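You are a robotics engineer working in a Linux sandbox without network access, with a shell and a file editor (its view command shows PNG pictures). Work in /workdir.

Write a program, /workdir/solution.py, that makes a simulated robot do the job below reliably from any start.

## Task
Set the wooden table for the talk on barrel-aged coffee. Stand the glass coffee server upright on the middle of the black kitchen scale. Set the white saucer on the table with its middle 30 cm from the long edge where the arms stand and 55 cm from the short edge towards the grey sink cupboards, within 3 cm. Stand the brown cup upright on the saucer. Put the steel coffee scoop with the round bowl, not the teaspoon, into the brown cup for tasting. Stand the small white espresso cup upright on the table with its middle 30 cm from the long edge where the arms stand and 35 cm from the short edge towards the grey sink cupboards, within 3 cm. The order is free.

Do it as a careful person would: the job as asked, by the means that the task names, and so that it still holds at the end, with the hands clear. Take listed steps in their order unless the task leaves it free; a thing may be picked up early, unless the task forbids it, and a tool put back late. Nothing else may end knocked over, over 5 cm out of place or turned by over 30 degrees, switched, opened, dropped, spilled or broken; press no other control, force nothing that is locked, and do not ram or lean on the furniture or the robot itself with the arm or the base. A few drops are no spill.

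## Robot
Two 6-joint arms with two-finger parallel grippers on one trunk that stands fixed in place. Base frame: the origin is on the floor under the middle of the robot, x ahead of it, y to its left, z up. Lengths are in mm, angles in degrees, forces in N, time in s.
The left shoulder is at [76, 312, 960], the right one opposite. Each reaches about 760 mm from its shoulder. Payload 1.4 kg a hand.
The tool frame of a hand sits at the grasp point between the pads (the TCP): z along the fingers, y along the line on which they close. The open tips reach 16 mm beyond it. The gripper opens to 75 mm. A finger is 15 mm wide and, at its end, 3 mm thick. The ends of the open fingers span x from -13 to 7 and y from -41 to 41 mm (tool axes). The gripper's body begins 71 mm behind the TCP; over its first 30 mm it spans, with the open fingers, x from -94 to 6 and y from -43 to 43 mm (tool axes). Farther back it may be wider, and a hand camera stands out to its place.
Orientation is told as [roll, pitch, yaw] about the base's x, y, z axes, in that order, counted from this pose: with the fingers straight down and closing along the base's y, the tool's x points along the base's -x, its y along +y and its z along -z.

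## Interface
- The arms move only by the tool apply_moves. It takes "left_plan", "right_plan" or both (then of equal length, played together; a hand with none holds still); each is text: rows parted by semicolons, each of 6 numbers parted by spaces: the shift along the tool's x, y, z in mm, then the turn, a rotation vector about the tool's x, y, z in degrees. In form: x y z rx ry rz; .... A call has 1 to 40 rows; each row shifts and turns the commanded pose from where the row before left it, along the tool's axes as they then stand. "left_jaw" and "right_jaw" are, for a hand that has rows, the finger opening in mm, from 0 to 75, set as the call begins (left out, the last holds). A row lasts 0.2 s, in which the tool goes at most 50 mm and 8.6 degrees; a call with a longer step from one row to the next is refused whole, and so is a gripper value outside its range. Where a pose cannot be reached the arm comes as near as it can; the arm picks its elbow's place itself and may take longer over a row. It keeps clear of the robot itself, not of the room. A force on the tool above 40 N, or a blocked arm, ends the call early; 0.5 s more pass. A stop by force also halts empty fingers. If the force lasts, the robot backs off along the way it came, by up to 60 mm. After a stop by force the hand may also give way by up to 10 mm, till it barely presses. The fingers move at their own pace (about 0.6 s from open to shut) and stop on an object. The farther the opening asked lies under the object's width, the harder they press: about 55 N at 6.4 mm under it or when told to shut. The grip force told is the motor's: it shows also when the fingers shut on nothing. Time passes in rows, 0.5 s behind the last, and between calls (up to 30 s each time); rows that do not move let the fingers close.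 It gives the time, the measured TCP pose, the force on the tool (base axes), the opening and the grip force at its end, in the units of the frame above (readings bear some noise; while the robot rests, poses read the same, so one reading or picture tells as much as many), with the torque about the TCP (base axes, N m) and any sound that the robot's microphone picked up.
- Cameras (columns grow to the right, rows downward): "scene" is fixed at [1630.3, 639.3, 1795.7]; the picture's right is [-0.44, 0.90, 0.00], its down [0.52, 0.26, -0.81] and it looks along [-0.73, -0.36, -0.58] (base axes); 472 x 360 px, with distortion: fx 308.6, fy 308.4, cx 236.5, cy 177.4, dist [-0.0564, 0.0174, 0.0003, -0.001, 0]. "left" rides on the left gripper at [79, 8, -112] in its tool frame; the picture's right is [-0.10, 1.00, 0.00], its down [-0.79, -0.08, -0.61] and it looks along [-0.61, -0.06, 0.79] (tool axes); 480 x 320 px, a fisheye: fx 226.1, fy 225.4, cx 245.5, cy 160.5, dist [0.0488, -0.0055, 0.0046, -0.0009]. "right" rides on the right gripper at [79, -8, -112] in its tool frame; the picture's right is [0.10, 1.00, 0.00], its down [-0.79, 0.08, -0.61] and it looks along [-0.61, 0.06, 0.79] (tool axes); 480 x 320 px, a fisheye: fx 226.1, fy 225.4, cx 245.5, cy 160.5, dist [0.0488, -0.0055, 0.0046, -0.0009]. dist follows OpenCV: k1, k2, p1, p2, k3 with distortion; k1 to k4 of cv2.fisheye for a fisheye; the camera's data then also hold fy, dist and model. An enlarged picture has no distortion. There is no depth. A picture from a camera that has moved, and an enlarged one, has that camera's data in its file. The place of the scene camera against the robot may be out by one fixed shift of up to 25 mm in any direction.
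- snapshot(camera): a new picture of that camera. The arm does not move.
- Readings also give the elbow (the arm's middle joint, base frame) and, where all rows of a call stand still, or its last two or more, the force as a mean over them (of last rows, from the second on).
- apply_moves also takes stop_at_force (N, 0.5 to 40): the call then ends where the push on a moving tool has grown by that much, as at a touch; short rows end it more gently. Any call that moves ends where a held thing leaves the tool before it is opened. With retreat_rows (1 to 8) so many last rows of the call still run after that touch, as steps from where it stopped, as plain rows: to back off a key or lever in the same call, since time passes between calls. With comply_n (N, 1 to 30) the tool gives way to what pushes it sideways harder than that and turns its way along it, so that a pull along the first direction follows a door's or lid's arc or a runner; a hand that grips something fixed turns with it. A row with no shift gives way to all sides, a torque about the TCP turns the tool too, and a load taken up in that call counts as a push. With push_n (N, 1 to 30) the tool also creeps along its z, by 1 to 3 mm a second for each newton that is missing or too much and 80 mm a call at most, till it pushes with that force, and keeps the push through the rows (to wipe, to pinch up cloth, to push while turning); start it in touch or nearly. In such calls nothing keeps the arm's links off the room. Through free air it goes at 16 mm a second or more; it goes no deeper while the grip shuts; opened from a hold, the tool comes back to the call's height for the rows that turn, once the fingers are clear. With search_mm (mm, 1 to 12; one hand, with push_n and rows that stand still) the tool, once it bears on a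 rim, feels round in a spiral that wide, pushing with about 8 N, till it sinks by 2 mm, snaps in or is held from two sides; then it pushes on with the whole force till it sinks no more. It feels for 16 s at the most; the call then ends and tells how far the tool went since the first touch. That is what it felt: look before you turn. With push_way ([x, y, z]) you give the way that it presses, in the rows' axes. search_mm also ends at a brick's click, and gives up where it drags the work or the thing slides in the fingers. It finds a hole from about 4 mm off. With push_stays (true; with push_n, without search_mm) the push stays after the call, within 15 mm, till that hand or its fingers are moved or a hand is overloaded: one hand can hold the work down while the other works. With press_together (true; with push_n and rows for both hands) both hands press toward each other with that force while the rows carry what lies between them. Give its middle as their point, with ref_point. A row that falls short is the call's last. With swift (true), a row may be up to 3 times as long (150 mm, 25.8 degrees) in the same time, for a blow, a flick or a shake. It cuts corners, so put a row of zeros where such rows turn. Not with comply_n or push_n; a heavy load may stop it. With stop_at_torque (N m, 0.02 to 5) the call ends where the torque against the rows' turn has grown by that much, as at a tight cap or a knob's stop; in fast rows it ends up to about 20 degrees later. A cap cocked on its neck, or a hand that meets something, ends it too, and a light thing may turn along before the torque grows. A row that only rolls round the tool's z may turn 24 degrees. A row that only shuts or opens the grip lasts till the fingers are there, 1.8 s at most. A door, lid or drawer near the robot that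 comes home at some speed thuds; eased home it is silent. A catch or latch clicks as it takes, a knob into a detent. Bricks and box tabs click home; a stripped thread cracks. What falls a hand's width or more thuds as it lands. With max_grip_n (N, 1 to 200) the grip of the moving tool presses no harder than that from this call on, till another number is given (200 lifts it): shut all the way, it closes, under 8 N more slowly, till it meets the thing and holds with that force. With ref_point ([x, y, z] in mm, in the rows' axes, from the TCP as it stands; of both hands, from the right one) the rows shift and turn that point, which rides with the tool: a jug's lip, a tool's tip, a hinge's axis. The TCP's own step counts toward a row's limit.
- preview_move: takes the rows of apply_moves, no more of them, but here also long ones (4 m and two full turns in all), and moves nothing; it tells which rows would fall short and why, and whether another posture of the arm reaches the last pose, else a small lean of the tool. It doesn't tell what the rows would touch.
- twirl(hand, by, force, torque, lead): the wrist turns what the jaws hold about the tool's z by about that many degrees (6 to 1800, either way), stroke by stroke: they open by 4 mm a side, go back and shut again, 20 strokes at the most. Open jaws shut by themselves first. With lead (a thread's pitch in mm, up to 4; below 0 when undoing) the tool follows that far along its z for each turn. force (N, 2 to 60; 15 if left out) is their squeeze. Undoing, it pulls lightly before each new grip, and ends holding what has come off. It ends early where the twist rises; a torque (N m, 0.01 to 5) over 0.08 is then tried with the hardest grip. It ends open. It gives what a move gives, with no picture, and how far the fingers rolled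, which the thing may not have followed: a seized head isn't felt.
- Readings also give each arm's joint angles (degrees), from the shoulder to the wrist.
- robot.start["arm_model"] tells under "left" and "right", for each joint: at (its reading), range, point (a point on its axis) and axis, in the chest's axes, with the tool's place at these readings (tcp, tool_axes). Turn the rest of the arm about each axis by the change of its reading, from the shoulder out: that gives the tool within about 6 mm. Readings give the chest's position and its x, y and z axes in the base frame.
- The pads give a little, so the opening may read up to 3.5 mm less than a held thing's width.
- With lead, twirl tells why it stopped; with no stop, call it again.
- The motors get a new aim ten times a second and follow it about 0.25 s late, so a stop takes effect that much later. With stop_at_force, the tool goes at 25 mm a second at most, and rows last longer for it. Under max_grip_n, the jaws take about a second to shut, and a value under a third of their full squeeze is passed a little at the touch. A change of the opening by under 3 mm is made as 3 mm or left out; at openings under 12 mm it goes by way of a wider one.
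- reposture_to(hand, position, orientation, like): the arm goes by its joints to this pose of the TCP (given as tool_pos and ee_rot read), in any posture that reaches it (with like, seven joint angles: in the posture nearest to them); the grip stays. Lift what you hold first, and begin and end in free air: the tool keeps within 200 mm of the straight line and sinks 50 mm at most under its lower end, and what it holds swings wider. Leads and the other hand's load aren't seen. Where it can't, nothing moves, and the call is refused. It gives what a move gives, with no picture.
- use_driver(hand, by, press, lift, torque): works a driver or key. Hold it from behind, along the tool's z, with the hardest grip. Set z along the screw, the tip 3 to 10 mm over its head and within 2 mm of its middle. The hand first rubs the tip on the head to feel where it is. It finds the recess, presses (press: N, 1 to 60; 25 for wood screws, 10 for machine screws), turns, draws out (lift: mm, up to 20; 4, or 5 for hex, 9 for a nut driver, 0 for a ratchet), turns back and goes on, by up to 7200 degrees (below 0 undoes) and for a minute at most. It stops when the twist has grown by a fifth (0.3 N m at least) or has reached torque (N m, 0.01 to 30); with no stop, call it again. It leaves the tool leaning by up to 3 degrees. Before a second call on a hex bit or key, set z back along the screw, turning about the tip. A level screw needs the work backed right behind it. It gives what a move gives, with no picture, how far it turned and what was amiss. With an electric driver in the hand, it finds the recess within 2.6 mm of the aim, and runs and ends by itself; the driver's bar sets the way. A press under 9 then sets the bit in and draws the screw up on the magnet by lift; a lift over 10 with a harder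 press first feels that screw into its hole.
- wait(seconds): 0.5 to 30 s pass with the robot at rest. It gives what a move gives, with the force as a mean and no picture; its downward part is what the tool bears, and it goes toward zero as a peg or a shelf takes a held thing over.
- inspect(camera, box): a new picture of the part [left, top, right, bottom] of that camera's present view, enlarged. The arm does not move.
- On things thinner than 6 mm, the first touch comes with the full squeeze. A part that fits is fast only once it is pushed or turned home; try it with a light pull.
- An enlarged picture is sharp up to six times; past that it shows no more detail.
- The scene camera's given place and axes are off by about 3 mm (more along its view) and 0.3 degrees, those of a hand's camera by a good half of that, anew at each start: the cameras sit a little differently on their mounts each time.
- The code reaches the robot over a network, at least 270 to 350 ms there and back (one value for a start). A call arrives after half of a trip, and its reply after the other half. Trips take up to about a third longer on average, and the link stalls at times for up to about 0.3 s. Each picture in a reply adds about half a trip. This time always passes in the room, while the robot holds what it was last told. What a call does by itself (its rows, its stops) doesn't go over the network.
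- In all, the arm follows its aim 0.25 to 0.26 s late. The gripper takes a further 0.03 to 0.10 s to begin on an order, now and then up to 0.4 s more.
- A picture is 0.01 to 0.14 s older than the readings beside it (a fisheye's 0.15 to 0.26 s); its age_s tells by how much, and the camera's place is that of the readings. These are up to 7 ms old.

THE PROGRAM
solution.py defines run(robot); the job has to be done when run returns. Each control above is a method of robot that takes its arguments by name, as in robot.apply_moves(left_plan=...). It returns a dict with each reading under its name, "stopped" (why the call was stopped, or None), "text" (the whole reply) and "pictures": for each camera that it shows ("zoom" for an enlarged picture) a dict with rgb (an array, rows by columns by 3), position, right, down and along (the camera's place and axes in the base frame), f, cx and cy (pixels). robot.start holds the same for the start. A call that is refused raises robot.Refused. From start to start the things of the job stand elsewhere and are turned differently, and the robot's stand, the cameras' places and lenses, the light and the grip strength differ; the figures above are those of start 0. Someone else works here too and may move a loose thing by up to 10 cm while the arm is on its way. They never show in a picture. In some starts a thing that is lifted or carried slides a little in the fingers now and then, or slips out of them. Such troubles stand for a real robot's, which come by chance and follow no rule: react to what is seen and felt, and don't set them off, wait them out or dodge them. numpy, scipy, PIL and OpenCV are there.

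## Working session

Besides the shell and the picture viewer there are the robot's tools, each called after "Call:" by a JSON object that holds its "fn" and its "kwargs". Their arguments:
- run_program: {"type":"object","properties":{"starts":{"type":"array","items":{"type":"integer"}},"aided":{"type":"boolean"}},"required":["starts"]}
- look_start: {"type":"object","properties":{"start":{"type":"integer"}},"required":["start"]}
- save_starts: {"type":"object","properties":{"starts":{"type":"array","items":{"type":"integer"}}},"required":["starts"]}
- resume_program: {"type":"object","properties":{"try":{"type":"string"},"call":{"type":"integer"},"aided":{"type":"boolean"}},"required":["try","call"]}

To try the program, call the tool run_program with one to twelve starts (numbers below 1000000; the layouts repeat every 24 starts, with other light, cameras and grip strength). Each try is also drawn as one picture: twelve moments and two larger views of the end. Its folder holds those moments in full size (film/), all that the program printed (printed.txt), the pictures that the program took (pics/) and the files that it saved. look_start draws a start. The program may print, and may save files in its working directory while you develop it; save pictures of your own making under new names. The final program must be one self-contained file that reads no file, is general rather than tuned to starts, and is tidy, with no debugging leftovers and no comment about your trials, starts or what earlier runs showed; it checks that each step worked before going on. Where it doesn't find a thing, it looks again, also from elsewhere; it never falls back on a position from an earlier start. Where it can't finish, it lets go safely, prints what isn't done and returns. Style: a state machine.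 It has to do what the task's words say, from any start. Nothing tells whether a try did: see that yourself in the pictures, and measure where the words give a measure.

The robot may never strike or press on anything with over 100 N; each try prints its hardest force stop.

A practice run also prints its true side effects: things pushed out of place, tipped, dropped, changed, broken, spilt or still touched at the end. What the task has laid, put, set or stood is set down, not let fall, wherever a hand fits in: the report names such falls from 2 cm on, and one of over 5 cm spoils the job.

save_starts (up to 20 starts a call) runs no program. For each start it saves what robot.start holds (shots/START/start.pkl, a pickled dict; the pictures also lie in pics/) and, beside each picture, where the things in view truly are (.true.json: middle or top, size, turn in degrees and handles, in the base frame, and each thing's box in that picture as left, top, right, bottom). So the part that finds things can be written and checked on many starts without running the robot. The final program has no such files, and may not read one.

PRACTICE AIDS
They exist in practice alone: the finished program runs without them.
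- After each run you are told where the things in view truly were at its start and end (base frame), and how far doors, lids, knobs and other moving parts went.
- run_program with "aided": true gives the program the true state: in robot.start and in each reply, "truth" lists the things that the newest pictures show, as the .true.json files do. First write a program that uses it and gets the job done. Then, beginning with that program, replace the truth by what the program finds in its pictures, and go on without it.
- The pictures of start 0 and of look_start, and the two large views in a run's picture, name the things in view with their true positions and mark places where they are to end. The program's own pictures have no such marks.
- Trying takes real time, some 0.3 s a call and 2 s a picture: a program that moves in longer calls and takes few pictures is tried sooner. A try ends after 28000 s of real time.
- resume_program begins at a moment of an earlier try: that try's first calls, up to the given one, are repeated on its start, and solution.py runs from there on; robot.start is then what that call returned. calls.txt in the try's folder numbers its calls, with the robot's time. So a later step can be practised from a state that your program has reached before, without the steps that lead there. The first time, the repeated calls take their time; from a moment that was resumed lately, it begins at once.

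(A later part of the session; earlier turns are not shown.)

```bash
cd /workdir && cat src/40_rig.py src/50_plan.py
```

```text
# ---------------------------------------------------------------- the robot's controls

HEAVY = 4.0


class Interrupted(Exception):
    """A move was stopped, or a check on the way failed."""


class Rig:
    """Moves the arms and takes pictures whose poses are known in the table frame."""

    def __init__(self, robot):
        self.robot = robot
        self.arms = [Arm(robot, hand) for hand in HANDS]
        self.overview = None
        self.table = None

    def take_readings(self, reply):
        for arm in self.arms:
            arm.take_readings(reply)

    def move(self, arm, path, step=44.0, jaw=None, bias=None, load=None):
        """Take an arm through a list of joint angles; a new bias or load is blended in on the way."""
        waypoints = np.vstack([arm.aim, path])
        biases = np.linspace(arm.bias, arm.bias if bias is None else bias, len(waypoints))
        loads = np.linspace(arm.load, arm.load if load is None else load, len(waypoints))
        commanded = np.clip(waypoints + biases + arm.sag(waypoints, loads), JOINT_LOW, JOINT_HIGH)
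        commanded[0] = solve_joints(arm.side, arm.command)
        rows = pace(arm.side, commanded, step)
        arm.aim, arm.bias, arm.load = waypoints[-1], biases[-1], loads[-1]
        heavy = arm.load[3] > HEAVY
        try:
            stopped = self.step_through(arm, rows[::-2][::-1]) if heavy and arm.sags_far else self.play(arm, rows, jaw)
            if heavy and "blocked" in (stopped or "") and norm((arm.pose() - arm.pose(arm.aim))[:2, 3]) < 35.0:
                print(f"the {arm.hand} arm sags far under its load")
                arm.sags_far = True
                stopped = self.step_through(arm, np.linspace(arm.joints, rows[-1], 5)[1:])
        except self.robot.Refused as refusal:
            stopped = refusal
        if stopped or abs(arm.joints - arm.aim).max() > 15.0:
            self.halt(arm, stopped or f"the {arm.hand} arm fell short")

    def play(self, arm, rows, jaw):
        """Run through rows of joint angles in one go; tell why that was stopped, if it was."""
        options = {} if jaw is None else {f"{arm.hand}_jaw": float(jaw)}
        for first in range(0, len(rows), 40):
            options[f"{arm.hand}_plan"] = arm.command_rows(rows[first:first + 40])
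            reply = self.robot.apply_moves(**options)
            self.take_readings(reply)
            if reply["stopped"] or "out of reach" in reply["text"]:
                return reply["stopped"] or f"the {arm.hand} arm cannot reach its aim"
        return None

    def step_through(self, arm, rows):
        """Like play, but pose by pose: for an arm whose mere sag under a heavy load reads as a block."""
        for pose in link_frames(arm.side, rows)[-1]:
            arm.command = pose
            angles = Rotation.from_matrix((pose @ DOWN)[:3, :3]).as_euler("xyz", degrees=True)
            reply = self.robot.reposture_to(hand=arm.hand, position=(pose[:3, 3] + [0.0, 0.0, TABLE_HEIGHT]).tolist(),
                                            orientation=angles.tolist(), like=arm.readings)
            self.take_readings(reply)
            if reply["stopped"]:
                return reply["stopped"]
        return None

    def halt(self, arm, reason):
        """Make the pose where a move broke off the commanded one, and report the trouble."""
        arm.start_afresh()
        with contextlib.suppress(self.robot.Refused):
            self.step_through(arm, arm.joints[None])
        raise Interrupted(reason)

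    def settle(self, arm, rounds=3):
        """Add to the command until the soft arm stands where it was sent."""
        for _ in range(rounds):
            miss = difference(arm.pose(), arm.pose(arm.aim))
            if norm(miss[:3]) < 1.5 and norm(miss[3:]) < 1.0:
                return
            self.move(arm, [arm.aim], step=15.0, bias=np.clip(arm.bias + 0.8 * (arm.aim - arm.joints), -6.0, 6.0))

    def glide(self, arm, pose, step, most_lean=9.0, **options):
        """Take the tool along a straight line from where it was last sent to this pose."""
        start = arm.pose(arm.aim)
        line = nudge(start, np.linspace(0.2, 1.0, 5)[:, None] * difference(start, pose))
        self.move(arm, arm.solve_near(line, most_lean), step, **options)

    def jaws(self, arm, opening):
        """Open or shut the fingers and give them time to get there."""
        self.move(arm, [arm.aim], jaw=opening)
        self.move(arm, [arm.aim])

    def find_table(self):
        """Fit the scene camera to the table and map the grain."""
        shot = self.robot.snapshot(camera="scene")["pictures"]["scene"]
        self.overview = Picture(shot, camera_pose(shot))
        self.table = Table(self.overview)
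        pictures = self.scan(800.0)
        self.table.fit_edges([self.overview] + pictures)
        self.table.start_map()
        for picture in pictures:
            self.table.add_to_map(picture)

    def enlarge(self, low, high):
        """An enlarged scene picture of the box between two pixels, with the arms left out."""
        height, width = self.overview.visible.shape
        size = np.minimum(np.ceil(high - low), [width, height])
        low = np.clip(np.floor(low), 0, [width, height] - size)
        reply = self.robot.inspect(camera="scene", box=[int(value) for value in (*low, *(low + size))])
        return Picture(reply["pictures"]["zoom"], self.table.camera).without(
            [body for arm in self.arms for body in arm_outlines(arm)])

    def close_up(self, place, reach=110.0):
        """An enlarged scene picture of what stands around this place."""
        corners = np.stack(grid([-reach, reach], [-reach, reach], [0.0, 130.0]), -1) + [*place, 0.0]
        pixels = self.overview.project(corners, self.table.camera)
        return self.enlarge(pixels.min(0), pixels.max(0))

    def scan(self, depth):
        """Enlarged scene pictures that cover the table up to this far from the arms' edge."""
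        x, y = grid(np.arange(-30.0, depth, 30.0), np.arange(-30.0, TABLE_SIZE[1] + 31.0, 30.0))
        pixels = self.overview.project(np.stack([x + self.table.corner[0], y + self.table.corner[1], 0 * x], -1))
        height, width = self.overview.visible.shape
        pixels = pixels[((pixels > 0) & (pixels < [width, height])).all(1)]
        size = np.array([width, height]) * np.clip(self.overview.shot["f"] / 1100.0, 0.2, 0.34)
        pictures = []
        while len(pixels) > 6:
            top = pixels[:, 1].min()
            low = np.array([pixels[pixels[:, 1] < top + size[1] - 12, 0].min(), top]) - 4
            pictures.append(self.enlarge(low, low + size))
            pixels = pixels[~((pixels > low) & (pixels < low + size - 8)).all(1)]
        return pictures

    def look(self, arm):
        """A picture of the hand camera, with the hand itself left out."""
        return self.hand_picture(arm, self.robot.snapshot(camera=arm.hand)["pictures"][arm.hand])

    @staticmethod
    def hand_picture(arm, shot):
        tool = arm.pose(arm.joints_of(shot))
        return Picture(shot, tool @ arm.mount).without([(apply(tool, part), 0.0) for part in gripper_parts(arm.gap)])

    def calibrate(self, arm, picture):
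        """Correct what is known of the arm's true pose by the grain in a picture of its camera."""
        fit = self.table.locate(picture)
        if fit is not None:
            arm.learn(arm.joints_of(picture.shot), *fit)


# ---------------------------------------------------------------- room to move

def hand_balls(gap):
    """Balls (x, y, z, radius) in the tool frame that fill the fingers, and those that fill the rest."""
    fingers = [(x, side * (gap / 2 + radius), z, radius)
               for z, radius, xs in ((14.0, 2.0, (-6.0, 5.0)), (-5.0, 4.5, (-25.0, 2.0)),
                                     (-28.0, 8.0, (-48.0, -24.0, -1.0)), (-56.0, 12.0, (-78.0, -42.0, -6.0)))
               for x in xs for side in (-1, 1)]
    rail = [(x, y, -86.0, 18.0) for x in (-78.0, -44.0, -10.0) for y in (-28.0, 28.0)]
    rest = [(-44.0, 0.0, -120.0, 36.0), (-44.0, 0.0, -166.0, 44.0),
            (10.0, 0.0, -120.0, 14.0), (45.0, 0.0, -120.0, 14.0), (84.0, 0.0, -118.0, 27.0)]
    return np.array(fingers), np.array(rail + rest)


UPPER_ARM_BALLS = np.array([(0.0, 0.0, z, 44.0) for z in np.linspace(0.0, UPPER_ARM, 6)])
FOREARM_BALLS = np.array([(x, 0.0, FOREARM_RISE, 40.0) for x in np.linspace(45.0, FOREARM, 5)])


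def carry_balls(pose, balls):
    moved = apply(pose, balls[:, :3])
    return np.concatenate([moved, np.broadcast_to(balls[:, 3:], moved.shape[:-1] + (1,))], -1)


def thing_balls(thing):
    points = [ring(radius, height, AROUND[::2]) for radius, height in thing.discs]
    points += [thing.handle[0][::3]] if thing.handle else []
    return np.pad(np.vstack(points), ((0, 0), (0, 1)), constant_values=2.0)


def block_offsets(thing, points):
    """For each of the thing's blocks, how far beside it and how far above it the points lie, given in its frame."""
    x, y, z = np.moveaxis(points.astype(np.float32), -1, 0)
    for middle, length, width, radius, top in thing.blocks:
        yield np.hypot((abs(x - middle) - length).clip(0.0), (abs(y) - width).clip(0.0)) - radius, z - top


def block_distance(thing, points):
    """Distance of points, given in the thing's frame, from its blocks; below zero inside."""
    return np.min([np.hypot(beside.clip(0.0), above.clip(0.0)) + np.maximum(beside, above).clip(None, 0.0)
                   for beside, above in block_offsets(thing, points)], 0)


def headroom(balls, things, margin):
    """For each set of balls, how high it passes over those things that come within the margin of it."""
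    least, radius = np.full(balls.shape[:-2], 200.0), balls[..., 3] + margin
    for thing in things:
        for beside, above in block_offsets(thing, apply(np.linalg.inv(thing.pose), balls[..., :3])):
            dip = np.sqrt((radius ** 2 - beside.clip(0.0) ** 2).clip(0.0)) - margin
            least = np.minimum(least, np.where(beside < radius, above - dip, 200.0).min(-1))
    return least


def clearance(balls, things):
    """For each set of balls, the least room between it and the things."""
    least = np.full(balls.shape[:-2], 200.0)
    for thing in things:
        distance = block_distance(thing, apply(np.linalg.inv(thing.pose), balls[..., :3]))
        least = np.minimum(least, (distance - balls[..., 3]).min(-1))
    return least


def arm_balls(arm, joints, gap):
    """The fingers' balls, and those of the rest of the hand and of the arm, at these joint readings."""
    shoulder, elbow, _, _, tool = arm.frames(joints)
    fingers, rest = (carry_balls(tool, balls) for balls in hand_balls(gap))
    return fingers, np.concatenate([rest, carry_balls(elbow, FOREARM_BALLS), carry_balls(shoulder, UPPER_ARM_BALLS)], -2)


def arm_outlines(arm):
    """Convex bodies, as (points, margin), that cover the arm where it stands."""
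    parts = [(apply(arm.pose(), part), 3.0) for part in gripper_parts(arm.gap)]
    return parts + [(ball[None, :3], ball[3] + 3.0) for ball in arm_balls(arm, arm.joints, arm.gap)[1]]


def arm_clearance(arm, joints, gap, things, touched=()):
    """Room between the arm and the things, the table and itself; the fingers may touch some things."""
    fingers, rest = arm_balls(arm, joints, gap)
    camera, upper_arm = rest[..., 10:11, :], rest[..., -len(UPPER_ARM_BALLS):, :]
    own = (norm(upper_arm[..., :3] - camera[..., :3]) - upper_arm[..., 3] - camera[..., 3]).min(-1)
    table = np.where((rest[..., :11, 2] - rest[..., :11, 3]).min(-1) < 0.0, 0.0, 200.0)
    return np.min([own, table, clearance(rest, things),
                   clearance(fingers, [thing for thing in things if thing not in touched])], 0)


def slack(joints):
    """Degrees that are left to the nearest joint limit or to a nearly stretched elbow."""
    left = np.minimum(joints - JOINT_LOW, JOINT_HIGH - joints).min(-1)
    return np.minimum(left + 1.0, 0.6 * (joints[..., 2] - JOINT_LOW[2] - 8.0))


def shortfall(value, least, ample):
    """A cost that is 0 at an ample value, 1 at the least one and infinite below."""
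    return np.where(value < least, np.inf, ((ample - value).clip(0.0) / (ample - least)) ** 2)


def raised(joints, degrees):
    return joints - np.multiply.outer(degrees, [0.0, 1.0, 0.0, 0.0, 0.0, 0.0])


def hovering(joints):
    """The posture from which the hand comes down to this one."""
    return raised(joints, 7.0)


def route(arm, start, end, gap, things):
    """Waypoints for an empty hand from one posture to another, clear of the things."""
    ways = [np.array([start, (2 * start + end) / 3, (start + 2 * end) / 3, end])]
    for first, last in itertools.product((0.0, 12.0, 24.0, 36.0), repeat=2):
        ways.append(np.array([start, raised(start, first), raised(end, last), end]))
    ways = np.array(ways)
    share = np.linspace(0.1, 0.9, 7)[:, None, None, None]
    samples = ways[:, :-1] * (1 - share) + ways[:, 1:] * share
    lowest = arm_balls(arm, samples, gap)[0][..., 2].min(-1)
    room = np.minimum(arm_clearance(arm, samples, gap, things), lowest)
    length = abs(np.diff(ways, axis=1)).max(-1).sum(-1)
    best = np.argmin((((60.0 - room).clip(0.0) / 30.0) ** 4).mean((0, 2)) + length / 200.0)
    return ways[best, 1:]


# ---------------------------------------------------------------- planning one thing's way

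@dataclass
class Transfer:
    """One pick and place: who holds the thing how, where it goes by which poses, and how far it has got."""
    thing: Thing
    arm: Arm
    grip: int
    start: np.ndarray
    goal: np.ndarray
    way: np.ndarray
    cost: float
    gap: float = None
    passed: int = 0
    returning: bool = False
    lowering: bool = False

    @property
    def hold(self):
        return self.thing.grips.holds[self.grip]

    @property
    def entry(self):
        return self.thing.grips.entries[self.grip]

    @property
    def slides(self):
        return self.grip < self.thing.grips.sliding

    @property
    def load(self):
        centre = np.linalg.inv(self.hold) @ [0.0, 0.0, 0.4 * self.thing.discs[-1][1], 1.0]
        return NO_LOAD if self.slides else self.thing.weight * centre

    def stretch_end(self):
        """Where on the way to stop next: a little further on, or where it has risen to pass over something."""
        ahead = self.way[self.passed:]
        length = np.cumsum(norm(np.diff((ahead @ self.hold)[:, :3, 3], axis=0)))
        risen = self.thing.upright & (ahead[1:, 2, 3] > max(ahead[0, 2, 3] + 3.0, ahead[:, 2, 3].max() - 5.0))
        return self.passed + 1 + int(np.argmax((length > 65.0) | (length >= length[-1]) | risen))


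def hold_costs(arm, thing, poses, others, support=None):
    """Costs, by pose of the thing and by grip, of coming to it and holding it there."""
    grips = thing.grips
    tools = poses[:, None] @ grips.holds
    held = arm.solve(tools)
    costs = shortfall(slack(held), 1.0, 14.0)
    costs[poses[:, 2, 3] > 3.0, :grips.sliding] = np.inf
    reached = np.nonzero(np.isfinite(costs))
    entered = arm.solve_near(poses[reached[0]] @ grips.entries[reached[1]])
    joints = np.stack([held[reached], entered, hovering(entered)])
    room = arm_clearance(arm, joints, grips.opening, others, [support]).min(0, initial=200.0)
    costs[reached] += shortfall(room, 8.0, 40.0) + shortfall(slack(entered), 0.0, 3.0)
    return costs


def lines_between(arm, thing, hold, goal):
    """Straight and bowed lines of poses from where the thing is to the goal, and their costs."""
    share = np.linspace(0.0, 1.0, 25)
    change = difference(thing.pose, goal)
    if thing.upright:
        line = nudge(thing.pose, share[:, None] * change)
    else:
        joints = arm.solve_near(np.array([thing.pose, shift(z=50.0 * (goal[2, 3] > 3.0)) @ goal]) @ hold)
        line = arm.pose(joints[0] + share[:, None] * (joints[1] - joints[0])) @ np.linalg.inv(hold)
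    side, bow, peak = (np.r_[straight, values] for straight, values
                       in zip((0.0, 0.0, 0.5), grid([-1.0, 1.0], [40.0, 85.0, 140.0, 220.0], [0.25, 0.5, 0.75])))
    arch = np.sin(np.pi / 2 * np.minimum(share / peak[:, None], (1.0 - share) / (1.0 - peak[:, None])))
    aside = (side * bow)[:, None] * arch / (norm(change[:2]) + 20.0)
    return shift(-aside * change[1], aside * change[0]) @ line, bow / 400.0


def skimming(arm, thing, hold, ways, others, margin):
    """The ways with each pose just high enough to pass over the table and over what is within the margin."""
    body = carry_balls(ways, thing_balls(thing))
    balls = np.concatenate([body, *arm_balls(arm, arm.solve_near(ways @ hold), 10.0)], -2)
    rise = thing.lift - np.minimum(body[..., 2].min(-1), headroom(balls, others, margin))
    height = maximum_filter1d(ways[..., 2, 3] + rise, 3)
    return shift(z=height - ways[..., 2, 3]) @ ways


def best_way(arm, thing, grip, goal, others, table):
    """The cheapest way on which this arm can carry the thing, and its cost; low ways are the cheap ones."""
    hold = thing.grips.holds[grip]
    ways, costs = lines_between(arm, thing, hold, goal)
    if grip >= thing.grips.sliding:
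        ways = np.concatenate([skimming(arm, thing, hold, ways, others, margin) for margin in (8.0, 18.0)])
        costs = np.tile(costs, 2)
    joints, body = arm.solve_near(ways @ hold), carry_balls(ways, thing_balls(thing))
    risk = shortfall(thing.highest - body[..., 2].min(-1), 0.0, thing.highest - thing.lift)
    costs = costs + 0.5 * shortfall(slack(joints).min(1), 0.0, 10.0) + 0.5 * risk.max(1) + 2.0 * risk.mean(1)
    usable = np.isfinite(costs) & (abs(np.diff(joints, axis=1)).max((1, 2)) < 30.0)
    usable &= table.margin(ways[..., :3, 3]).min(1) > min(25.0, table.margin(thing.place) - 10.0)
    if not usable.any():
        return None, np.inf
    room = np.minimum(arm_clearance(arm, joints[usable], 10.0, others), clearance(body[usable], others))
    costs = costs[usable] + shortfall(room.min(1), 7.0, 20.0)
    return ways[usable][np.argmin(costs)], costs.min()


def way_back(transfer, others):
    """The transfer that leads back along the way it came, to the nearest spot where the thing can stand."""
    thing, arm = transfer.thing, transfer.arm
    way = transfer.way[transfer.passed::-1]
    spots = shift(z=-way[:, 2, 3]) @ way
    room = np.minimum(clearance(carry_balls(spots, thing_balls(thing)), others),
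                      arm_clearance(arm, arm.solve_near(spots @ transfer.hold), thing.grips.opening, others))
    goal = transfer.start
    if thing.upright and room.max() > 7.0:
        stop = int(np.argmax(room > min(15.0, room.max() - 1.0)))
        way, goal = way[:stop + 1], spots[stop]
    if not transfer.slides:
        way = skimming(arm, thing, transfer.hold, way, others, 8.0)
    return replace(transfer, goal=goal, way=way, passed=0, returning=True)


def best_transfer(arms, table, thing, goals, goal_costs, around, support=None):
    """The best single pick and place of the thing to one of the goal poses, or None."""
    others = [other for other in around if other.rests_on is not thing]
    if not len(goals) or any(other.upright and other.rests_on is thing for other in around):
        return None
    options = []
    for arm in arms:
        pick = hold_costs(arm, thing, thing.pose[None], around, thing.rests_on)[0] + thing.grips.costs
        if np.isfinite(pick).any():
            swing = abs(difference(thing.pose, goals)[:, 5]) if thing.upright else 0.0
            costs = hold_costs(arm, thing, goals, others, support) + pick + (goal_costs + swing / 400.0)[:, None]
            order = np.argsort(costs, axis=None)[:60]
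            options += [(costs.flat[k], arm, *np.unravel_index(k, costs.shape)) for k in order if np.isfinite(costs.flat[k])]
    best = None
    for count, (cost, arm, goal, grip) in enumerate(sorted(options, key=lambda option: option[0])):
        if best is not None and (cost > best.cost or count > 25):
            break
        way, more = best_way(arm, thing, grip, goals[goal], others, table)
        if cost + more < (np.inf if best is None else best.cost):
            best = Transfer(thing, arm, grip, thing.pose, goals[goal], way, cost + more)
    return best


def free_spots(table, thing, others, kept_free=()):
    """Poses on the bare table where the thing can wait, clear of the others and of the given balls."""
    yaws = np.arange(0.0, 360.0, 30.0) if thing.handle else [0.0]
    x, y, yaw = grid(np.arange(60.0, 360.0, 50.0), np.arange(100.0, TABLE_SIZE[1] - 99.0, 50.0), yaws)
    spots = shift(x + table.corner[0], y + table.corner[1]) @ turn("z", yaw)
    balls = carry_balls(spots, thing_balls(thing))
    room = np.minimum(clearance(balls, others), table.margin(balls).min(-1) + 10.0)
    if len(kept_free):
        inside = block_distance(thing, apply(np.linalg.inv(spots), kept_free[:, :3])) - kept_free[:, 3]
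        room = np.minimum(room, inside.min(-1))
    costs = shortfall(room, 25.0, 60.0) + norm(spots[:, :2, 3] - thing.place) / 500.0
    keep = np.argsort(costs)[:min(np.isfinite(costs).sum(), 60000 // len(thing.grips.holds))]
    return spots[keep], costs[keep]


def best_relay(arms, table, thing, goals, goal_costs, others, support):
    """The best move to a spot from which new grips, or the other arm, lead on to the goal; or None."""
    spots, costs = free_spots(table, thing, others)
    if not len(spots) or not len(goals):
        return None
    holds = np.hstack([hold_costs(arm, thing, spots, others) + thing.grips.costs / 2 for arm in arms])
    finish = np.hstack([hold_costs(arm, thing, goals, others, support) + thing.grips.costs / 2 for arm in arms])
    onward = (holds + (finish + goal_costs[:, None]).min(0)).min(1, initial=np.inf)
    onward = np.minimum(onward, (holds + (holds + (costs + onward)[:, None]).min(0, initial=np.inf)).min(1) + 3.0)
    useful = np.isfinite(onward)
    return best_transfer(arms, table, thing, spots[useful], (costs + 1.5 * onward)[useful], others)


def swept_balls(transfer):
    """Balls that fill the room which a transfer takes up."""
    arm, thing = transfer.arm, transfer.thing
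    ends = np.array([thing.pose, transfer.goal])
    poses = np.concatenate([ends, transfer.way[::3]])
    joints = arm.solve_near(np.concatenate([poses @ transfer.hold, ends @ transfer.entry]))
    balls = np.concatenate([part.reshape(-1, 4) for part in (*arm_balls(arm, joints, thing.grips.opening),
                                                             carry_balls(poses, thing_balls(thing)))])
    return balls[balls[:, 2] - balls[:, 3] < 150.0]
```

```bash
cd /workdir && cat src/55_scene.py src/60_job.py
```

```text
# ---------------------------------------------------------------- what stands where

REACH_DEPTH = 640.0
SURELY_SEEN, PLAINLY_SEEN, CLEARLY_SEEN, BARELY_SEEN, FAINTLY_SEEN = 0.9, 0.7, 0.55, 0.38, 0.25
STAYED = 14.0


def outline(thing, margin):
    return apply(thing.pose, thing_balls(thing)[:, :3]), margin


def stack_under(thing):
    """What the thing rests on, what that rests on, and so on."""
    return [] if thing.rests_on is None else [thing.rests_on] + stack_under(thing.rests_on)


def shows_its_turn(thing, pose, pictures):
    """Whether the parts that tell how the thing is turned are seen at this pose."""
    agreement, seen = tally(turn_votes, thing, pose[None], pictures)
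    return bool(np.all(agreement > 0.35 * np.maximum(seen, 0.4)))


def agreement_in_view(thing, pose, pictures):
    """How well those parts of the thing that are in view agree with this pose."""
    agreement, seen = np.array(tally(body_votes, thing, pose[None], pictures))[:, 0]
    if thing.handle or thing.faces:
        agreement, seen = np.array(tally(turn_votes, thing, pose[None], pictures))[:, 0] + [agreement, seen]
    return agreement / (seen + 0.03)


def holds_something(cup, picture):
    """Whether the picture looks well into the cup and shows more there than its plain white inside."""
    mouth = apply(cup.pose, np.vstack([ring(radius, 58.0, np.arange(0.0, 360.0, 4.0)) for radius in range(4, 35, 2)]))
    pixels, distance = picture.project(mouth[None]), picture.range_of(mouth.mean(0))
    if picture.sample(picture.visible, pixels).min() < 0.99 or picture.pose[2, 3] - mouth[0, 2] < 0.45 * distance:
        return False
    light, millimetre = picture.channels["light"], picture.shot["f"] / distance
    detail = abs(blur(light, 1.5 * millimetre) - blur(light, 5.0 * millimetre))
    return np.quantile(picture.sample(detail, pixels), 0.9) > 0.075


class Scene:
    """The things on the table, and the search for them in pictures."""

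    def __init__(self, rig):
        self.rig = rig
        self.things = make_things()

    def known(self, *without):
        return [thing for thing in self.things if thing.pose is not None and thing not in without]

    def put(self, thing, pose):
        """Note a thing's new pose, or None if it is lost; what rests on it has gone along."""
        if thing.pose is not None and pose is not None:
            for other in self.known():
                if thing in stack_under(other):
                    other.pose = shift(*(pose - thing.pose)[:3, 3]) @ other.pose
        thing.pose = pose
        thing.rests_on = thing.belongs_on if pose is not None and pose[2, 3] > 3.0 else None

    def in_front_of(self, thing, picture):
        """The others that are nearer to the camera, without those under or on the thing."""
        return [other for other in self.known(thing, *stack_under(thing)) if thing not in stack_under(other)
                and picture.range_of(other.pose[:3, 3]) < picture.range_of(thing.pose[:3, 3])]

    def views_of(self, thing, pictures):
        """The pictures without what stands on the thing or in front of it."""
        on_top = [other for other in self.known() if thing in stack_under(other)]
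        return [picture.without([outline(other, 2.0) for other in on_top + self.in_front_of(thing, picture)])
                for picture in pictures if picture.shows(thing.pose[:3, 3], 250.0)] or pictures[:1]

    def search(self, thing, pictures, reach=None):
        """The thing's best pose and likeness, on the bare table or where it belongs, within reach of its last place."""
        x, y = grid(np.arange(15.0, REACH_DEPTH, 6.0), np.arange(15.0, TABLE_SIZE[1] - 10.0, 6.0))
        places = np.stack([x, y, 0 * x], -1) + [*self.rig.table.corner, 0.0]
        if reach:
            places = places[norm(places[:, :2] - thing.place) < reach]
        beside = [other for other in self.known(thing) if thing not in (other.belongs_on, *stack_under(other))]
        levels = [places[clearance(np.pad(places, ((0, 0), (0, 1)))[:, None], beside) > 10.0]]
        support = thing.belongs_on
        if support in self.known() and support.seat:
            seat = support.seat_point
            levels.append(places[norm(places[:, :2] - seat[:2]) < support.seat[1]] + [0.0, 0.0, seat[2]])
        return max([search(thing, pictures, level) for level in levels if len(level)],
                   key=lambda found: found[1], default=(thing.pose, 0.0))

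    def sight(self, thing, pictures):
        """The thing's pose, at its last place or within a push of it; None if it is seen to be gone."""
        views = self.views_of(thing, pictures)
        here, score = polish(thing, thing.pose, views)
        hidden = tally(body_votes, thing, thing.pose[None], views)[1] < 0.5
        if score < SURELY_SEEN or thing.faces:
            other, better = self.search(thing, views, reach=130.0 if score < PLAINLY_SEEN else 40.0)
            if norm(other[:2, 3] - thing.place) > STAYED:
                telling = agreement_in_view(thing, other, views) > agreement_in_view(thing, here, views) + 0.1
            else:
                telling = shows_its_turn(thing, other, views)
            if telling and better > max(score + 0.15, PLAINLY_SEEN if hidden else CLEARLY_SEEN):
                return other
        if score > BARELY_SEEN:
            return here
        return thing.pose if hidden else None

    def lies_in_cup(self, thing, hand_views):
        cup = thing.belongs_on
        return cup.pose is not None and any(
            holds_something(cup, view.without([outline(other, 2.0) for other in self.in_front_of(cup, view)]))
            for view in [self.rig.close_up(cup.place)] + hand_views)

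    def survey(self, hand_views):
        """Find every thing; tell whether each one was seen, and near its last place."""
        pictures = self.rig.scan(REACH_DEPTH) + hand_views
        as_expected = True
        for thing in self.things:
            if not thing.upright and thing.rests_on:
                if self.lies_in_cup(thing, hand_views):
                    continue
                if not hand_views:
                    return False
                self.put(thing, None)
            pose = None if thing.pose is None else self.sight(thing, pictures)
            as_expected &= pose is not None and pose is not thing.pose and norm(pose[:2, 3] - thing.place) < 25.0
            if pose is None:
                pose, score = self.search(thing, pictures)
                pose = pose if score > (BARELY_SEEN if thing.upright else CLEARLY_SEEN) else None
            self.put(thing, pose)
        return as_expected

    def notice_moves(self, place, held=None):
        """Whether something around this place no longer stands where it stood; its new pose is noted."""
        picture = self.rig.close_up(place, 220.0).without([outline(held, 14.0)] if held else [])
        moved = False
        for thing in self.known(held):
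            if (thing.upright or not thing.rests_on) and picture.shows(thing.pose[:3, 3], 100.0):
                pose = self.sight(thing, [picture])
                if pose is None or norm(pose[:2, 3] - thing.place) > STAYED:
                    print(f"the {thing.name} has been moved")
                    self.put(thing, thing.pose if pose is None else pose)
                    moved = True
        return moved


# ---------------------------------------------------------------- the job

SAUCER_SPOT = (300.0, 550.0)
ESPRESSO_SPOT = (300.0, 350.0)
HELD_GAP = (0.5, 17.0)
SINK, CREEP = 4.0, 4.0
MOST_TRIES, MOST_TROUBLES, MOST_LOOKS = 9, 25, 14

PARKED = np.array([75.0, -30.0, 30.0, 50.0, 0.0, 0.0])
ALOFT = np.array([0.0, -8.0, -4.0, 78.0, 0.0, 0.0])
LOOKOUTS = np.array([(-10.0, -8.0, -4.0, 78.0, 0.0, 0.0), (-25.0, 10.0, -22.0, 84.0, 35.0, 90.0),
                     (-40.0, 25.0, -40.0, 84.0, 20.0, 40.0), (-5.0, 20.0, -35.0, 84.0, -30.0, -100.0)])


def mirrored(arm, joints):
    """A posture that is given for the left arm, for this arm."""
    return joints * [arm.side, 1.0, 1.0, 1.0, arm.side, arm.side]


def aloft(joints):
    """The high posture that is swung the same way as these joints."""
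    return np.r_[joints[0], ALOFT[1:]]


def standing_at(point):
    """Upright poses at a point, turned every way, and their costs."""
    goals = shift(*point) @ turn("z", np.arange(0.0, 360.0, 7.5))
    return goals, np.zeros(len(goals))


def leaning_in(cup):
    """Poses of the scoop with its bowl low in the cup and its handle over the rim, and their costs."""
    around, roll = grid(AROUND, [-75.0, -50.0, -25.0, 0.0, 25.0, 50.0, 75.0])
    pitch = 32.0 - 14.0 * np.cos(np.radians(roll))
    bowl = shift(*cup.pose[:3, 3]) @ turn("z", around) @ shift(-10.0, 0.0, 33.0)
    return bowl @ turn("y", -pitch) @ turn("x", roll) @ turn("y", -9.4) @ shift(z=-12.0), (roll / 75.0) ** 2


class State(Enum):
    """Each state is run by the method of Job that has its value for a name."""
    UNFOLD = "unfold"
    LOOK_AROUND = "look_around"
    SURVEY = "survey"
    CHOOSE = "choose"
    APPROACH = "approach"
    GRASP = "grasp"
    LIFT = "lift"
    WATCH = "watch"
    CARRY = "carry"
    TURN_BACK = "turn_back"
    SET_DOWN = "set_down"
    ADJUST = "adjust"
    LET_GO = "let_go"
    BACK_OFF = "back_off"
    PARK = "park"
    RECOVER = "recover"
    REPORT = "report"
    DONE = "done"


class Job:
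    """The state machine; each state's method returns the next state."""

    def __init__(self, robot):
        self.rig = Rig(robot)
        self.scene = Scene(self.rig)
        self.scale, self.saucer, self.cup, self.server, self.espresso, self.scoop = self.scene.things
        self.transfer = None
        self.hand_views = []
        self.looks = 0
        self.dead_ends = 0
        self.troubles = 0

    def run(self):
        state = State.UNFOLD
        while state is not State.DONE:
            try:
                state = getattr(self, state.value)()
            except (Interrupted, self.rig.robot.Refused) as trouble:
                print(f"{state.value}: {trouble}")
                self.troubles += 1
                state = State.RECOVER if self.troubles < 2 * MOST_TROUBLES else State.REPORT

    # ------------------------------------------------ what is left to do

    def goal_point(self, thing):
        if thing.belongs_on:
            return thing.belongs_on.seat_point
        return np.r_[self.rig.table.point(*(SAUCER_SPOT if thing is self.saucer else ESPRESSO_SPOT)), 0.0]

    def in_place(self, thing):
        """Whether the thing is where it belongs; after several tries, or under a load, a little less exactly."""
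        if thing.pose is None or thing.rests_on is not thing.belongs_on:
            return False
        if thing.rests_on and thing.rests_on.pose is None:
            return False
        if thing is self.scoop:
            return True
        settled = thing.tries > 3 or any(other.rests_on is thing for other in self.scene.things)
        return norm(thing.place - self.goal_point(thing)[:2]) < (12.0 if thing is self.cup else 15.0) * (1.6 if settled else 1.0)

    def open_tasks(self):
        return [thing for thing in self.scene.things if thing.grips and not self.in_place(thing)]

    def has_a_base(self, thing):
        """Whether all that belongs under the thing is in its place."""
        base = thing.belongs_on
        if base is self.scale:
            return base.pose is not None
        return base is None or self.in_place(base) and self.has_a_base(base)

    # ------------------------------------------------ planning

    def goals_for(self, thing, others):
        """The thing's goal poses that are clear of the others, and their costs."""
        base = thing.belongs_on
        goals, costs = leaning_in(base) if thing is self.scoop else standing_at(self.goal_point(thing))
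        beside = [other for other in others
                  if other.rests_on is not thing and (base is None or other not in (base, base.rests_on))]
        costs = costs + shortfall(clearance(carry_balls(goals, thing_balls(thing)), beside), 10.0, 40.0)
        return goals[np.isfinite(costs)], costs[np.isfinite(costs)]

    def plan(self, planner, thing, *without):
        others = self.scene.known(thing, *without)
        return planner(self.rig.arms, self.rig.table, thing, *self.goals_for(thing, others), others, thing.belongs_on)

    def plan_clearing(self, thing, blocker):
        """Move the blocker aside, if that opens a way for the thing."""
        without = [other for other in self.scene.things if other is blocker or blocker in stack_under(other)]
        then = self.plan(best_transfer, thing, *without) or self.plan(best_relay, thing, *without)
        if then is None:
            return None
        others = self.scene.known(blocker)
        spots = free_spots(self.rig.table, blocker, others, swept_balls(then))
        first = best_transfer(self.rig.arms, self.rig.table, blocker, *spots, others)
        return first and replace(first, cost=first.cost + then.cost + 3.0 * self.in_place(blocker))

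    def next_transfer(self, things):
        """The best move for one of these things: straight to its goal, by way of a stop, or clearing its way."""
        blockers = [thing for thing in self.scene.known(self.scale) if thing.tries < MOST_TRIES]
        stages = ((self.plan(best_transfer, thing) for thing in things),
                  (self.plan(best_relay, thing) for thing in things),
                  (self.plan_clearing(thing, other) for thing in things for other in blockers
                   if other not in (thing, thing.belongs_on)))
        for stage in stages:
            transfers = [transfer for transfer in stage if transfer]
            if transfers:
                return min(transfers, key=lambda transfer: transfer.cost + transfer.thing.tries)
        return None

    # ------------------------------------------------ moving and checking

    def travel(self, arm, posture, opening):
        """Take an empty hand to a posture, by way of a high one."""
        high = aloft(posture if abs(posture[0]) < abs(arm.aim[0]) else arm.aim)
        legs = [route(arm, start, end, opening, self.scene.known()) for start, end in ((arm.aim, high), (high, posture))]
        self.rig.move(arm, np.vstack(legs), jaw=opening, bias=np.zeros(6), load=NO_LOAD)

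    def before_the_hand(self):
        """The thing's exact pose, if possible as the hand sees it; None if it has left its place."""
        thing = self.transfer.thing
        pose = self.scene.sight(thing, [self.rig.close_up(thing.place, 160.0)])
        if pose is None or norm(pose[:2, 3] - thing.place) < STAYED:
            closer, score = polish(thing, thing.pose, [self.rig.look(self.transfer.arm)], reach=3.0, rise=2.0)
            if score > CLEARLY_SEEN:
                return closer
            if pose is not None and (pose is not thing.pose or score > FAINTLY_SEEN):
                return pose
        print(f"the {thing.name} is not before the hand")
        return None

    def check_hold(self):
        """Make sure that the thing is still in the fingers, and note where it is now."""
        thing, arm = self.transfer.thing, self.transfer.arm
        if not HELD_GAP[0] < arm.gap < HELD_GAP[1]:
            raise Interrupted(f"the {thing.name} is not in the fingers")
        self.scene.put(thing, arm.pose() @ np.linalg.inv(self.transfer.hold))
        thing.rests_on = None

    def has_slipped(self):
        """Whether the thing has shifted in the fingers, or the server hangs too low to pass onto the scale."""
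        transfer, thing, arm = self.transfer, self.transfer.thing, self.transfer.arm
        if transfer.slides or norm(thing.place - transfer.goal[:2, 3]) < 45.0:
            return False
        if abs(arm.gap - transfer.gap) > 0.9:
            return True
        if thing is not self.server or transfer.goal[2, 3] < 3.0:
            return False
        pose, score = polish(thing, thing.pose, [self.rig.look(arm)], 4.0, rise=5.0, lean=4.0)
        lowest = carry_balls(np.array([thing.pose, pose]), thing_balls(thing))[..., 2].min(-1)
        return score < BARELY_SEEN or lowest[0] - lowest[1] > thing.lift - 4.0

    # ------------------------------------------------ the states

    def unfold(self):
        """Raise both hands, park them beside the table, and measure the table."""
        for arm in self.rig.arms:
            pose = arm.pose()
            self.rig.glide(arm, shift(z=max(0.0, 125.0 - pose[2, 3])) @ pose, 44.0, most_lean=25.0)
            self.rig.move(arm, [raised(arm.aim, 20.0), mirrored(arm, PARKED)])
        self.rig.find_table()
        return State.LOOK_AROUND

    def look_around(self):
        """Look down on the table with each hand, which also finds the arms' true poses."""
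        self.hand_views = []
        for arm in self.rig.arms:
            views = []
            for lookout in LOOKOUTS + [12.0 * np.sin(2.0 * self.looks), 0.0, 0.0, 0.0, 0.0, 0.0]:
                self.rig.move(arm, [mirrored(arm, lookout)], jaw=75.0)
                views.append(self.rig.look(arm))
                self.rig.calibrate(arm, views[-1])
            self.hand_views += [self.rig.hand_picture(arm, view.shot) for view in views if arm.sightings]
            self.rig.move(arm, [aloft(mirrored(arm, ALOFT + 20.0)), mirrored(arm, PARKED)])
        self.looks += 1
        return State.SURVEY

    def survey(self):
        """With the hands parked, find where everything stands now; where that is a surprise, look again."""
        hand_views, self.hand_views = self.hand_views, []
        as_expected = self.scene.survey(hand_views)
        return State.CHOOSE if as_expected or hand_views or self.looks >= MOST_LOOKS else State.LOOK_AROUND

    def choose(self):
        """Pick the next move; the scoop comes last, so that its cup is not disturbed afterwards."""
        if not self.open_tasks() or self.troubles >= MOST_TROUBLES:
            return State.REPORT
        ready = [thing for thing in self.open_tasks()
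                 if thing.pose is not None and thing.tries < MOST_TRIES and self.has_a_base(thing)]
        self.transfer = (self.next_transfer([thing for thing in ready if thing is not self.scoop])
                         or self.next_transfer([thing for thing in ready if thing is self.scoop]))
        if self.transfer is None:
            self.dead_ends += 1
            return State.LOOK_AROUND if self.dead_ends < 3 else State.REPORT
        self.transfer.thing.tries += 1
        return State.APPROACH

    def approach(self):
        """Bring the open hand before the thing, making sure on the way that nothing has moved."""
        transfer, thing, arm = self.transfer, self.transfer.thing, self.transfer.arm
        entry = arm.solve_near(thing.pose @ transfer.entry)
        self.travel(arm, hovering(entry), thing.grips.opening)
        if self.scene.notice_moves(thing.place):
            return State.PARK
        self.rig.move(arm, [entry], step=25.0)
        self.rig.settle(arm, 2)
        return State.GRASP

    def grasp(self):
        """Put the fingers around the thing where the hand sees it, look once more, and shut them."""
        transfer, thing, arm = self.transfer, self.transfer.thing, self.transfer.arm
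        pose = self.before_the_hand()
        if pose is None:
            return State.BACK_OFF
        if thing is self.server:
            self.rig.glide(arm, pose @ transfer.entry, 12.0)
            self.rig.settle(arm, 1)
        self.rig.glide(arm, pose @ transfer.hold, 12.0)
        self.rig.settle(arm, 2)
        if self.before_the_hand() is None:
            return State.LET_GO
        self.rig.jaws(arm, 0.0)
        self.check_hold()
        transfer.gap = arm.gap
        return State.LIFT

    def lift(self):
        transfer, arm = self.transfer, self.transfer.arm
        if not transfer.slides:
            self.rig.move(arm, [arm.aim], load=transfer.load)
            self.rig.glide(arm, transfer.way[0] @ transfer.hold, 8.0)
            self.rig.settle(arm, 1)
        return State.WATCH

    def watch(self):
        """Between two stretches: is the thing held as it was, and does all else stand where it stood?"""
        transfer, thing = self.transfer, self.transfer.thing
        self.check_hold()
        if not transfer.returning:
            if self.has_slipped():
                print(f"the {thing.name} has slipped in the fingers")
                return State.TURN_BACK
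            if self.scene.notice_moves(thing.place, thing):
                return State.TURN_BACK
        arrived = transfer.passed == len(transfer.way) - 1
        if not transfer.slides:
            self.rig.settle(transfer.arm, 2 if arrived else 1)
        return State.SET_DOWN if arrived else State.CARRY

    def carry(self):
        transfer, arm = self.transfer, self.transfer.arm
        end = transfer.stretch_end()
        self.rig.move(arm, arm.solve_near(transfer.way[transfer.passed + 1:end + 1] @ transfer.hold), step=12.0)
        transfer.passed = end
        return State.WATCH

    def turn_back(self):
        self.transfer = way_back(self.transfer, self.scene.known(self.transfer.thing))
        return State.LIFT

    def set_down(self):
        """Lower the thing until it stands, aiming a little short: the soft arm creeps outwards as it is relieved."""
        transfer, thing, arm = self.transfer, self.transfer.thing, self.transfer.arm
        transfer.lowering = True
        short = CREEP * (thing.upright and not transfer.slides) * ring(-1.0, 0.0, arm.aim[:1])[0]
        self.rig.glide(arm, shift(*short) @ shift(z=-SINK) @ transfer.goal @ transfer.hold, 6.0)
        self.rig.move(arm, [arm.aim], step=6.0, load=NO_LOAD)
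        self.scene.put(thing, transfer.goal)
        return State.LET_GO if transfer.returning or thing in (self.server, self.scoop) else State.ADJUST

    def adjust(self):
        """If the thing is seen to stand beside its goal, raise it and set it down again, aiming better."""
        transfer, thing, arm = self.transfer, self.transfer.thing, self.transfer.arm
        for _ in range(2):
            pose, score = polish(thing, thing.pose, self.scene.views_of(thing, [self.rig.close_up(thing.place)]), 8.0)
            miss = thing.place - pose[:2, 3]
            if score < CLEARLY_SEEN or norm(miss) < 7.0:
                break
            tool, up, across = arm.pose(arm.aim), shift(z=SINK + thing.lift), shift(*0.7 * miss)
            self.rig.move(arm, [arm.aim], load=transfer.load)
            self.rig.glide(arm, up @ tool, 8.0)
            self.rig.glide(arm, across @ up @ tool, 8.0)
            self.rig.settle(arm, 1)
            self.rig.glide(arm, across @ tool, 6.0)
            self.rig.move(arm, [arm.aim], step=6.0, load=NO_LOAD)
        return State.LET_GO

    def let_go(self):
        """Open the fingers, go to the height at which the thing stands free, and back out the way they came in."""
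        transfer, arm = self.transfer, self.transfer.arm
        transfer.gap = None
        self.rig.jaws(arm, transfer.thing.grips.opening)
        tool = arm.pose(arm.aim)
        if transfer.lowering:
            tool[2, 3] = (transfer.goal @ transfer.hold)[2, 3]
        self.rig.glide(arm, tool, 6.0)
        self.rig.glide(arm, tool @ np.linalg.inv(transfer.hold) @ transfer.entry, 10.0)
        return State.BACK_OFF

    def back_off(self):
        arm = self.transfer.arm
        self.rig.move(arm, [hovering(arm.aim)], step=25.0, bias=np.zeros(6), load=NO_LOAD)
        return State.PARK

    def park(self):
        """Take the hands out of the way; after a transfer that did not go as planned, look around."""
        transfer, self.transfer = self.transfer, None
        for arm in self.rig.arms:
            if abs(arm.aim - mirrored(arm, PARKED)).max() > 1.0:
                self.travel(arm, mirrored(arm, PARKED), max(arm.gap, 26.0))
        as_planned = transfer is not None and transfer.lowering and not transfer.returning
        return State.SURVEY if as_planned or self.looks >= MOST_LOOKS else State.LOOK_AROUND

    def recover(self):
        """After a stop or a failed check: put down what is still held, and get the hand clear."""
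        transfer = self.transfer
        if transfer is None:
            return State.UNFOLD if self.rig.table is None else State.PARK
        thing, arm = transfer.thing, transfer.arm
        thing.grips.costs[transfer.grip] += 0.5
        if transfer.gap is None or transfer.lowering:
            return State.LET_GO
        pose = arm.pose() @ np.linalg.inv(transfer.hold)
        below = shift(*pose[:2, 3]) @ turn("z", heading(pose[:, 0]))
        if not HELD_GAP[0] < arm.gap < HELD_GAP[1]:
            self.scene.put(thing, below)
            return State.LET_GO
        if thing.upright and norm(difference(below, transfer.goal)[:2]) < 20.0:
            return State.SET_DOWN
        if not transfer.returning:
            return State.TURN_BACK
        transfer.goal = below if thing.upright else shift(z=-pose[2, 3]) @ pose
        return State.SET_DOWN

    def report(self):
        for thing in self.open_tasks():
            print(f"not done: the {thing.name} " + ("was not found" if thing.pose is None else "is not in its place"))
        return State.DONE


def run(robot):
    Job(robot).run()
```

View /workdir/runs/024_start64/film.png

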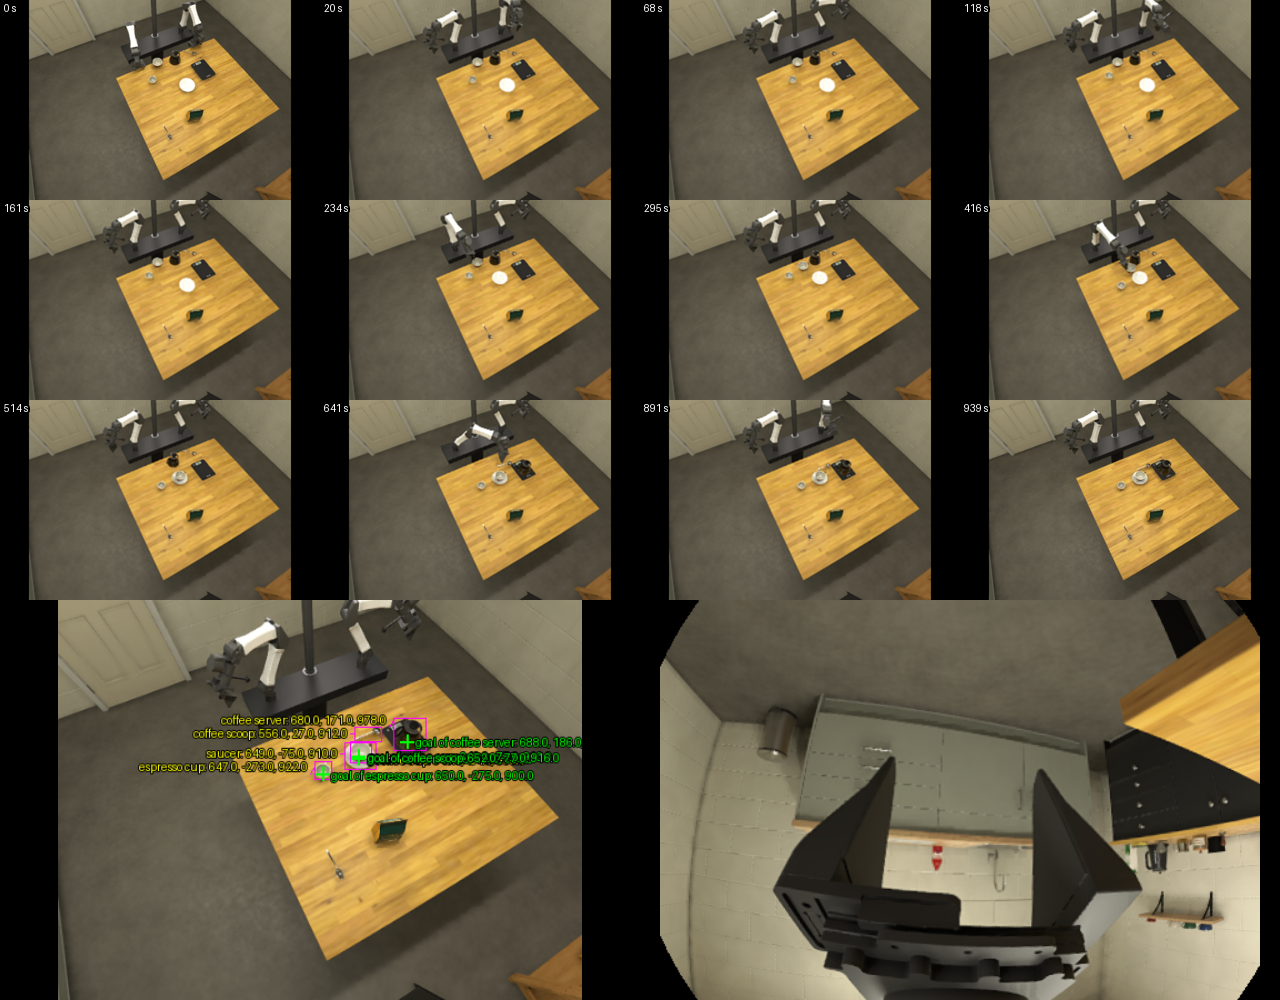

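```bash
cd /workdir && cat dev/mock.py | head -150; tail -75 runs/024_start64/calls.txt | cut -c1-150
```

```text
from t9 import *
import sol
class FR:
    class Refused(Exception):pass
    def __init__(s,st):
        s.start=st;s.rep=dict(st);s.cmd={h:Arm(s,h).read_pose for h in HANDS};s.calls=0;s.low=0
    def apply_moves(s,**k):
        s.calls+=1
        for h,side in zip(HANDS,(1.,-1.)):
            if h+'_plan' in k:
                rows=k[h+'_plan'].split(';');assert len(rows)<=40
                for r in rows:
                    v=np.array(r.split(),float);assert norm(v[:3])<=50 and norm(v[3:])<=8.6,v
                    s.cmd[h]=s.cmd[h]@nudge(np.eye(4),v);q=solve_joints(side,s.cmd[h])
                    assert (q>JOINT_LOW-1.2).all() and (q<JOINT_HIGH+1.2).all(),q
                T=s.cmd[h];s.rep[h+'_tool_pos']=T[:3,3]+[0,0,900];s.rep[h+'_ee_rot']=Rotation.from_matrix((T@DOWN)[:3,:3]).as_euler('xyz',degrees=True)
                s.rep[h+'_joint angles']=[-side*q[0],q[1],0,q[2]+90,q[3],90+side*q[4],-side*q[5]]
                if h+'_jaw' in k: s.rep[h+'_finger_gap']=max(5.,k[h+'_jaw'])
        return dict(s.rep,stopped=None,text='')
def dry(s,seed=None,mode=''):
    st=pickle.load(open(f'/workdir/shots/{s}/start.pkl','rb'));fr=FR(st);job=Job(fr);rig=job.rig;sc=job.scene;tr,c=truth(s);out=[]
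    rng=np.random.default_rng(seed);sol.STIFFNESS=np.full(6,1e6)
    def ft(): rig.table=TB(c)
    rig.find_table=ft;rig.scan=lambda d:[];rig.look=lambda a:type('P',(),dict(shot=0));rig.close_up=lambda *a:None;rig.calibrate=lambda *a:None
    def survey(p):
        for t in sc.things:
            if t.pose is None: sc.put(t,tr[t.name])
        return True
    sc.survey=survey;sc.views_of=lambda *a:[];sol.polish=lambda t,p,*a,**k:(p,1.);job.before_the_hand=lambda:job.transfer.thing.pose
    victim=None if seed is None else sc.things[rng.integers(1,6)] if mode=='pick' else sc.things[rng.integers(0,3)];left=[victim]
    def moves(place,held=None):
        T=job.transfer
        if left[0] and (held is None and T.thing is victim if mode=='pick' else held is not None and held.belongs_on is victim and norm(held.place-victim.place)<rng.uniform(60,300)):
            t=victim.rests_on or victim if mode!='pick' else victim
            for _ in range(200):
                a=rng.uniform(0,7);P=shift(*rng.uniform(40,100)*np.array([np.cos(a),np.sin(a)]))@t.pose;b=carry_balls(P,thing_balls(t))
                if clearance(b,[o for o in sc.known(t,held) if t not in stack_under(o)])>15 and rig.table.margin(b).min()>10: break
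            else: return {}
            left[0]=None;sc.put(t,P);out.append('!'+t.name[:3]);return {t:P}
        return {}
    sc.notice_moves=moves;ch=job.choose;rr=job.turn_back;job.has_slipped=lambda:False
    def choose():
        r=ch();T=job.transfer
        if T: out.append('%s%s/%s%d(%.1f,h%.0f)'%(T.thing.name[:3],'' if (T.goal[2,3]>3 if T.thing.belongs_on else norm(T.goal[:3,3]-job.goal_point(T.thing))<1) else '*',T.arm.hand[0],T.grip,T.cost,T.way[:,2,3].max()))
        return r
    def reroute():
        r=rr();out.append('BACK%d'%len(job.transfer.way));return r
    job.choose=choose;job.turn_back=reroute;t0=time.time();job.run()
    print(s,seed,'OK ' if not job.open_tasks() else 'FAIL',' '.join(out),'%.0fs'%(time.time()-t0),flush=True);return job
if __name__=='__main__':
    mode=sys.argv[1]
    for a in sys.argv[2:]:
        dry(int(a)%24,None if mode=='none' else int(a),mode)
464 773.3 s apply_moves
465 773.6 s snapshot
466 779.8 s apply_moves
467 783.1 s apply_moves
468 783.4 s snapshot
469 788.1 s apply_moves
470 788.5 s snapshot
471 792.0 s apply_moves
472 792.3 s snapshot
473 799.1 s apply_moves
474 799.4 s snapshot
475 805.8 s apply_moves
476 806.1 s inspect
477 806.6 s inspect
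478 807.1 s inspect
479 807.6 s inspect
480 808.1 s inspect
481 808.5 s inspect
482 809.0 s inspect
483 809.6 s inspect
484 810.1 s inspect
485 822.0 s apply_moves
486 822.3 s snapshot
487 827.1 s apply_moves
488 827.4 s snapshot
489 831.1 s apply_moves
490 831.4 s snapshot
491 838.2 s apply_moves
492 838.5 s snapshot
493 844.6 s apply_moves
494 848.2 s apply_moves
495 848.5 s snapshot
496 853.5 s apply_moves
497 853.8 s snapshot
498 857.3 s apply_moves
499 857.6 s snapshot
500 864.5 s apply_moves
501 864.8 s snapshot
502 871.0 s apply_moves
503 871.3 s inspect
504 871.8 s inspect
505 872.2 s inspect
506 872.7 s inspect
507 873.2 s inspect
508 873.7 s inspect
509 874.2 s inspect
510 874.7 s inspect
511 875.1 s inspect
512 886.4 s apply_moves
513 886.7 s snapshot
514 891.5 s apply_moves
515 891.8 s snapshot
516 895.3 s apply_moves
517 895.6 s snapshot
518 902.4 s apply_moves
519 902.7 s snapshot
520 908.8 s apply_moves
521 912.4 s apply_moves
522 912.7 s snapshot
523 917.5 s apply_moves
524 917.8 s snapshot
525 921.2 s apply_moves
526 921.5 s snapshot
527 928.3 s apply_moves
528 928.6 s snapshot
529 934.6 s apply_moves
530 934.9 s inspect
531 935.4 s inspect
532 935.9 s inspect
533 936.4 s inspect
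534 936.9 s inspect
535 937.4 s inspect
536 937.8 s inspect
537 938.3 s inspect
538 938.8 s inspect
```

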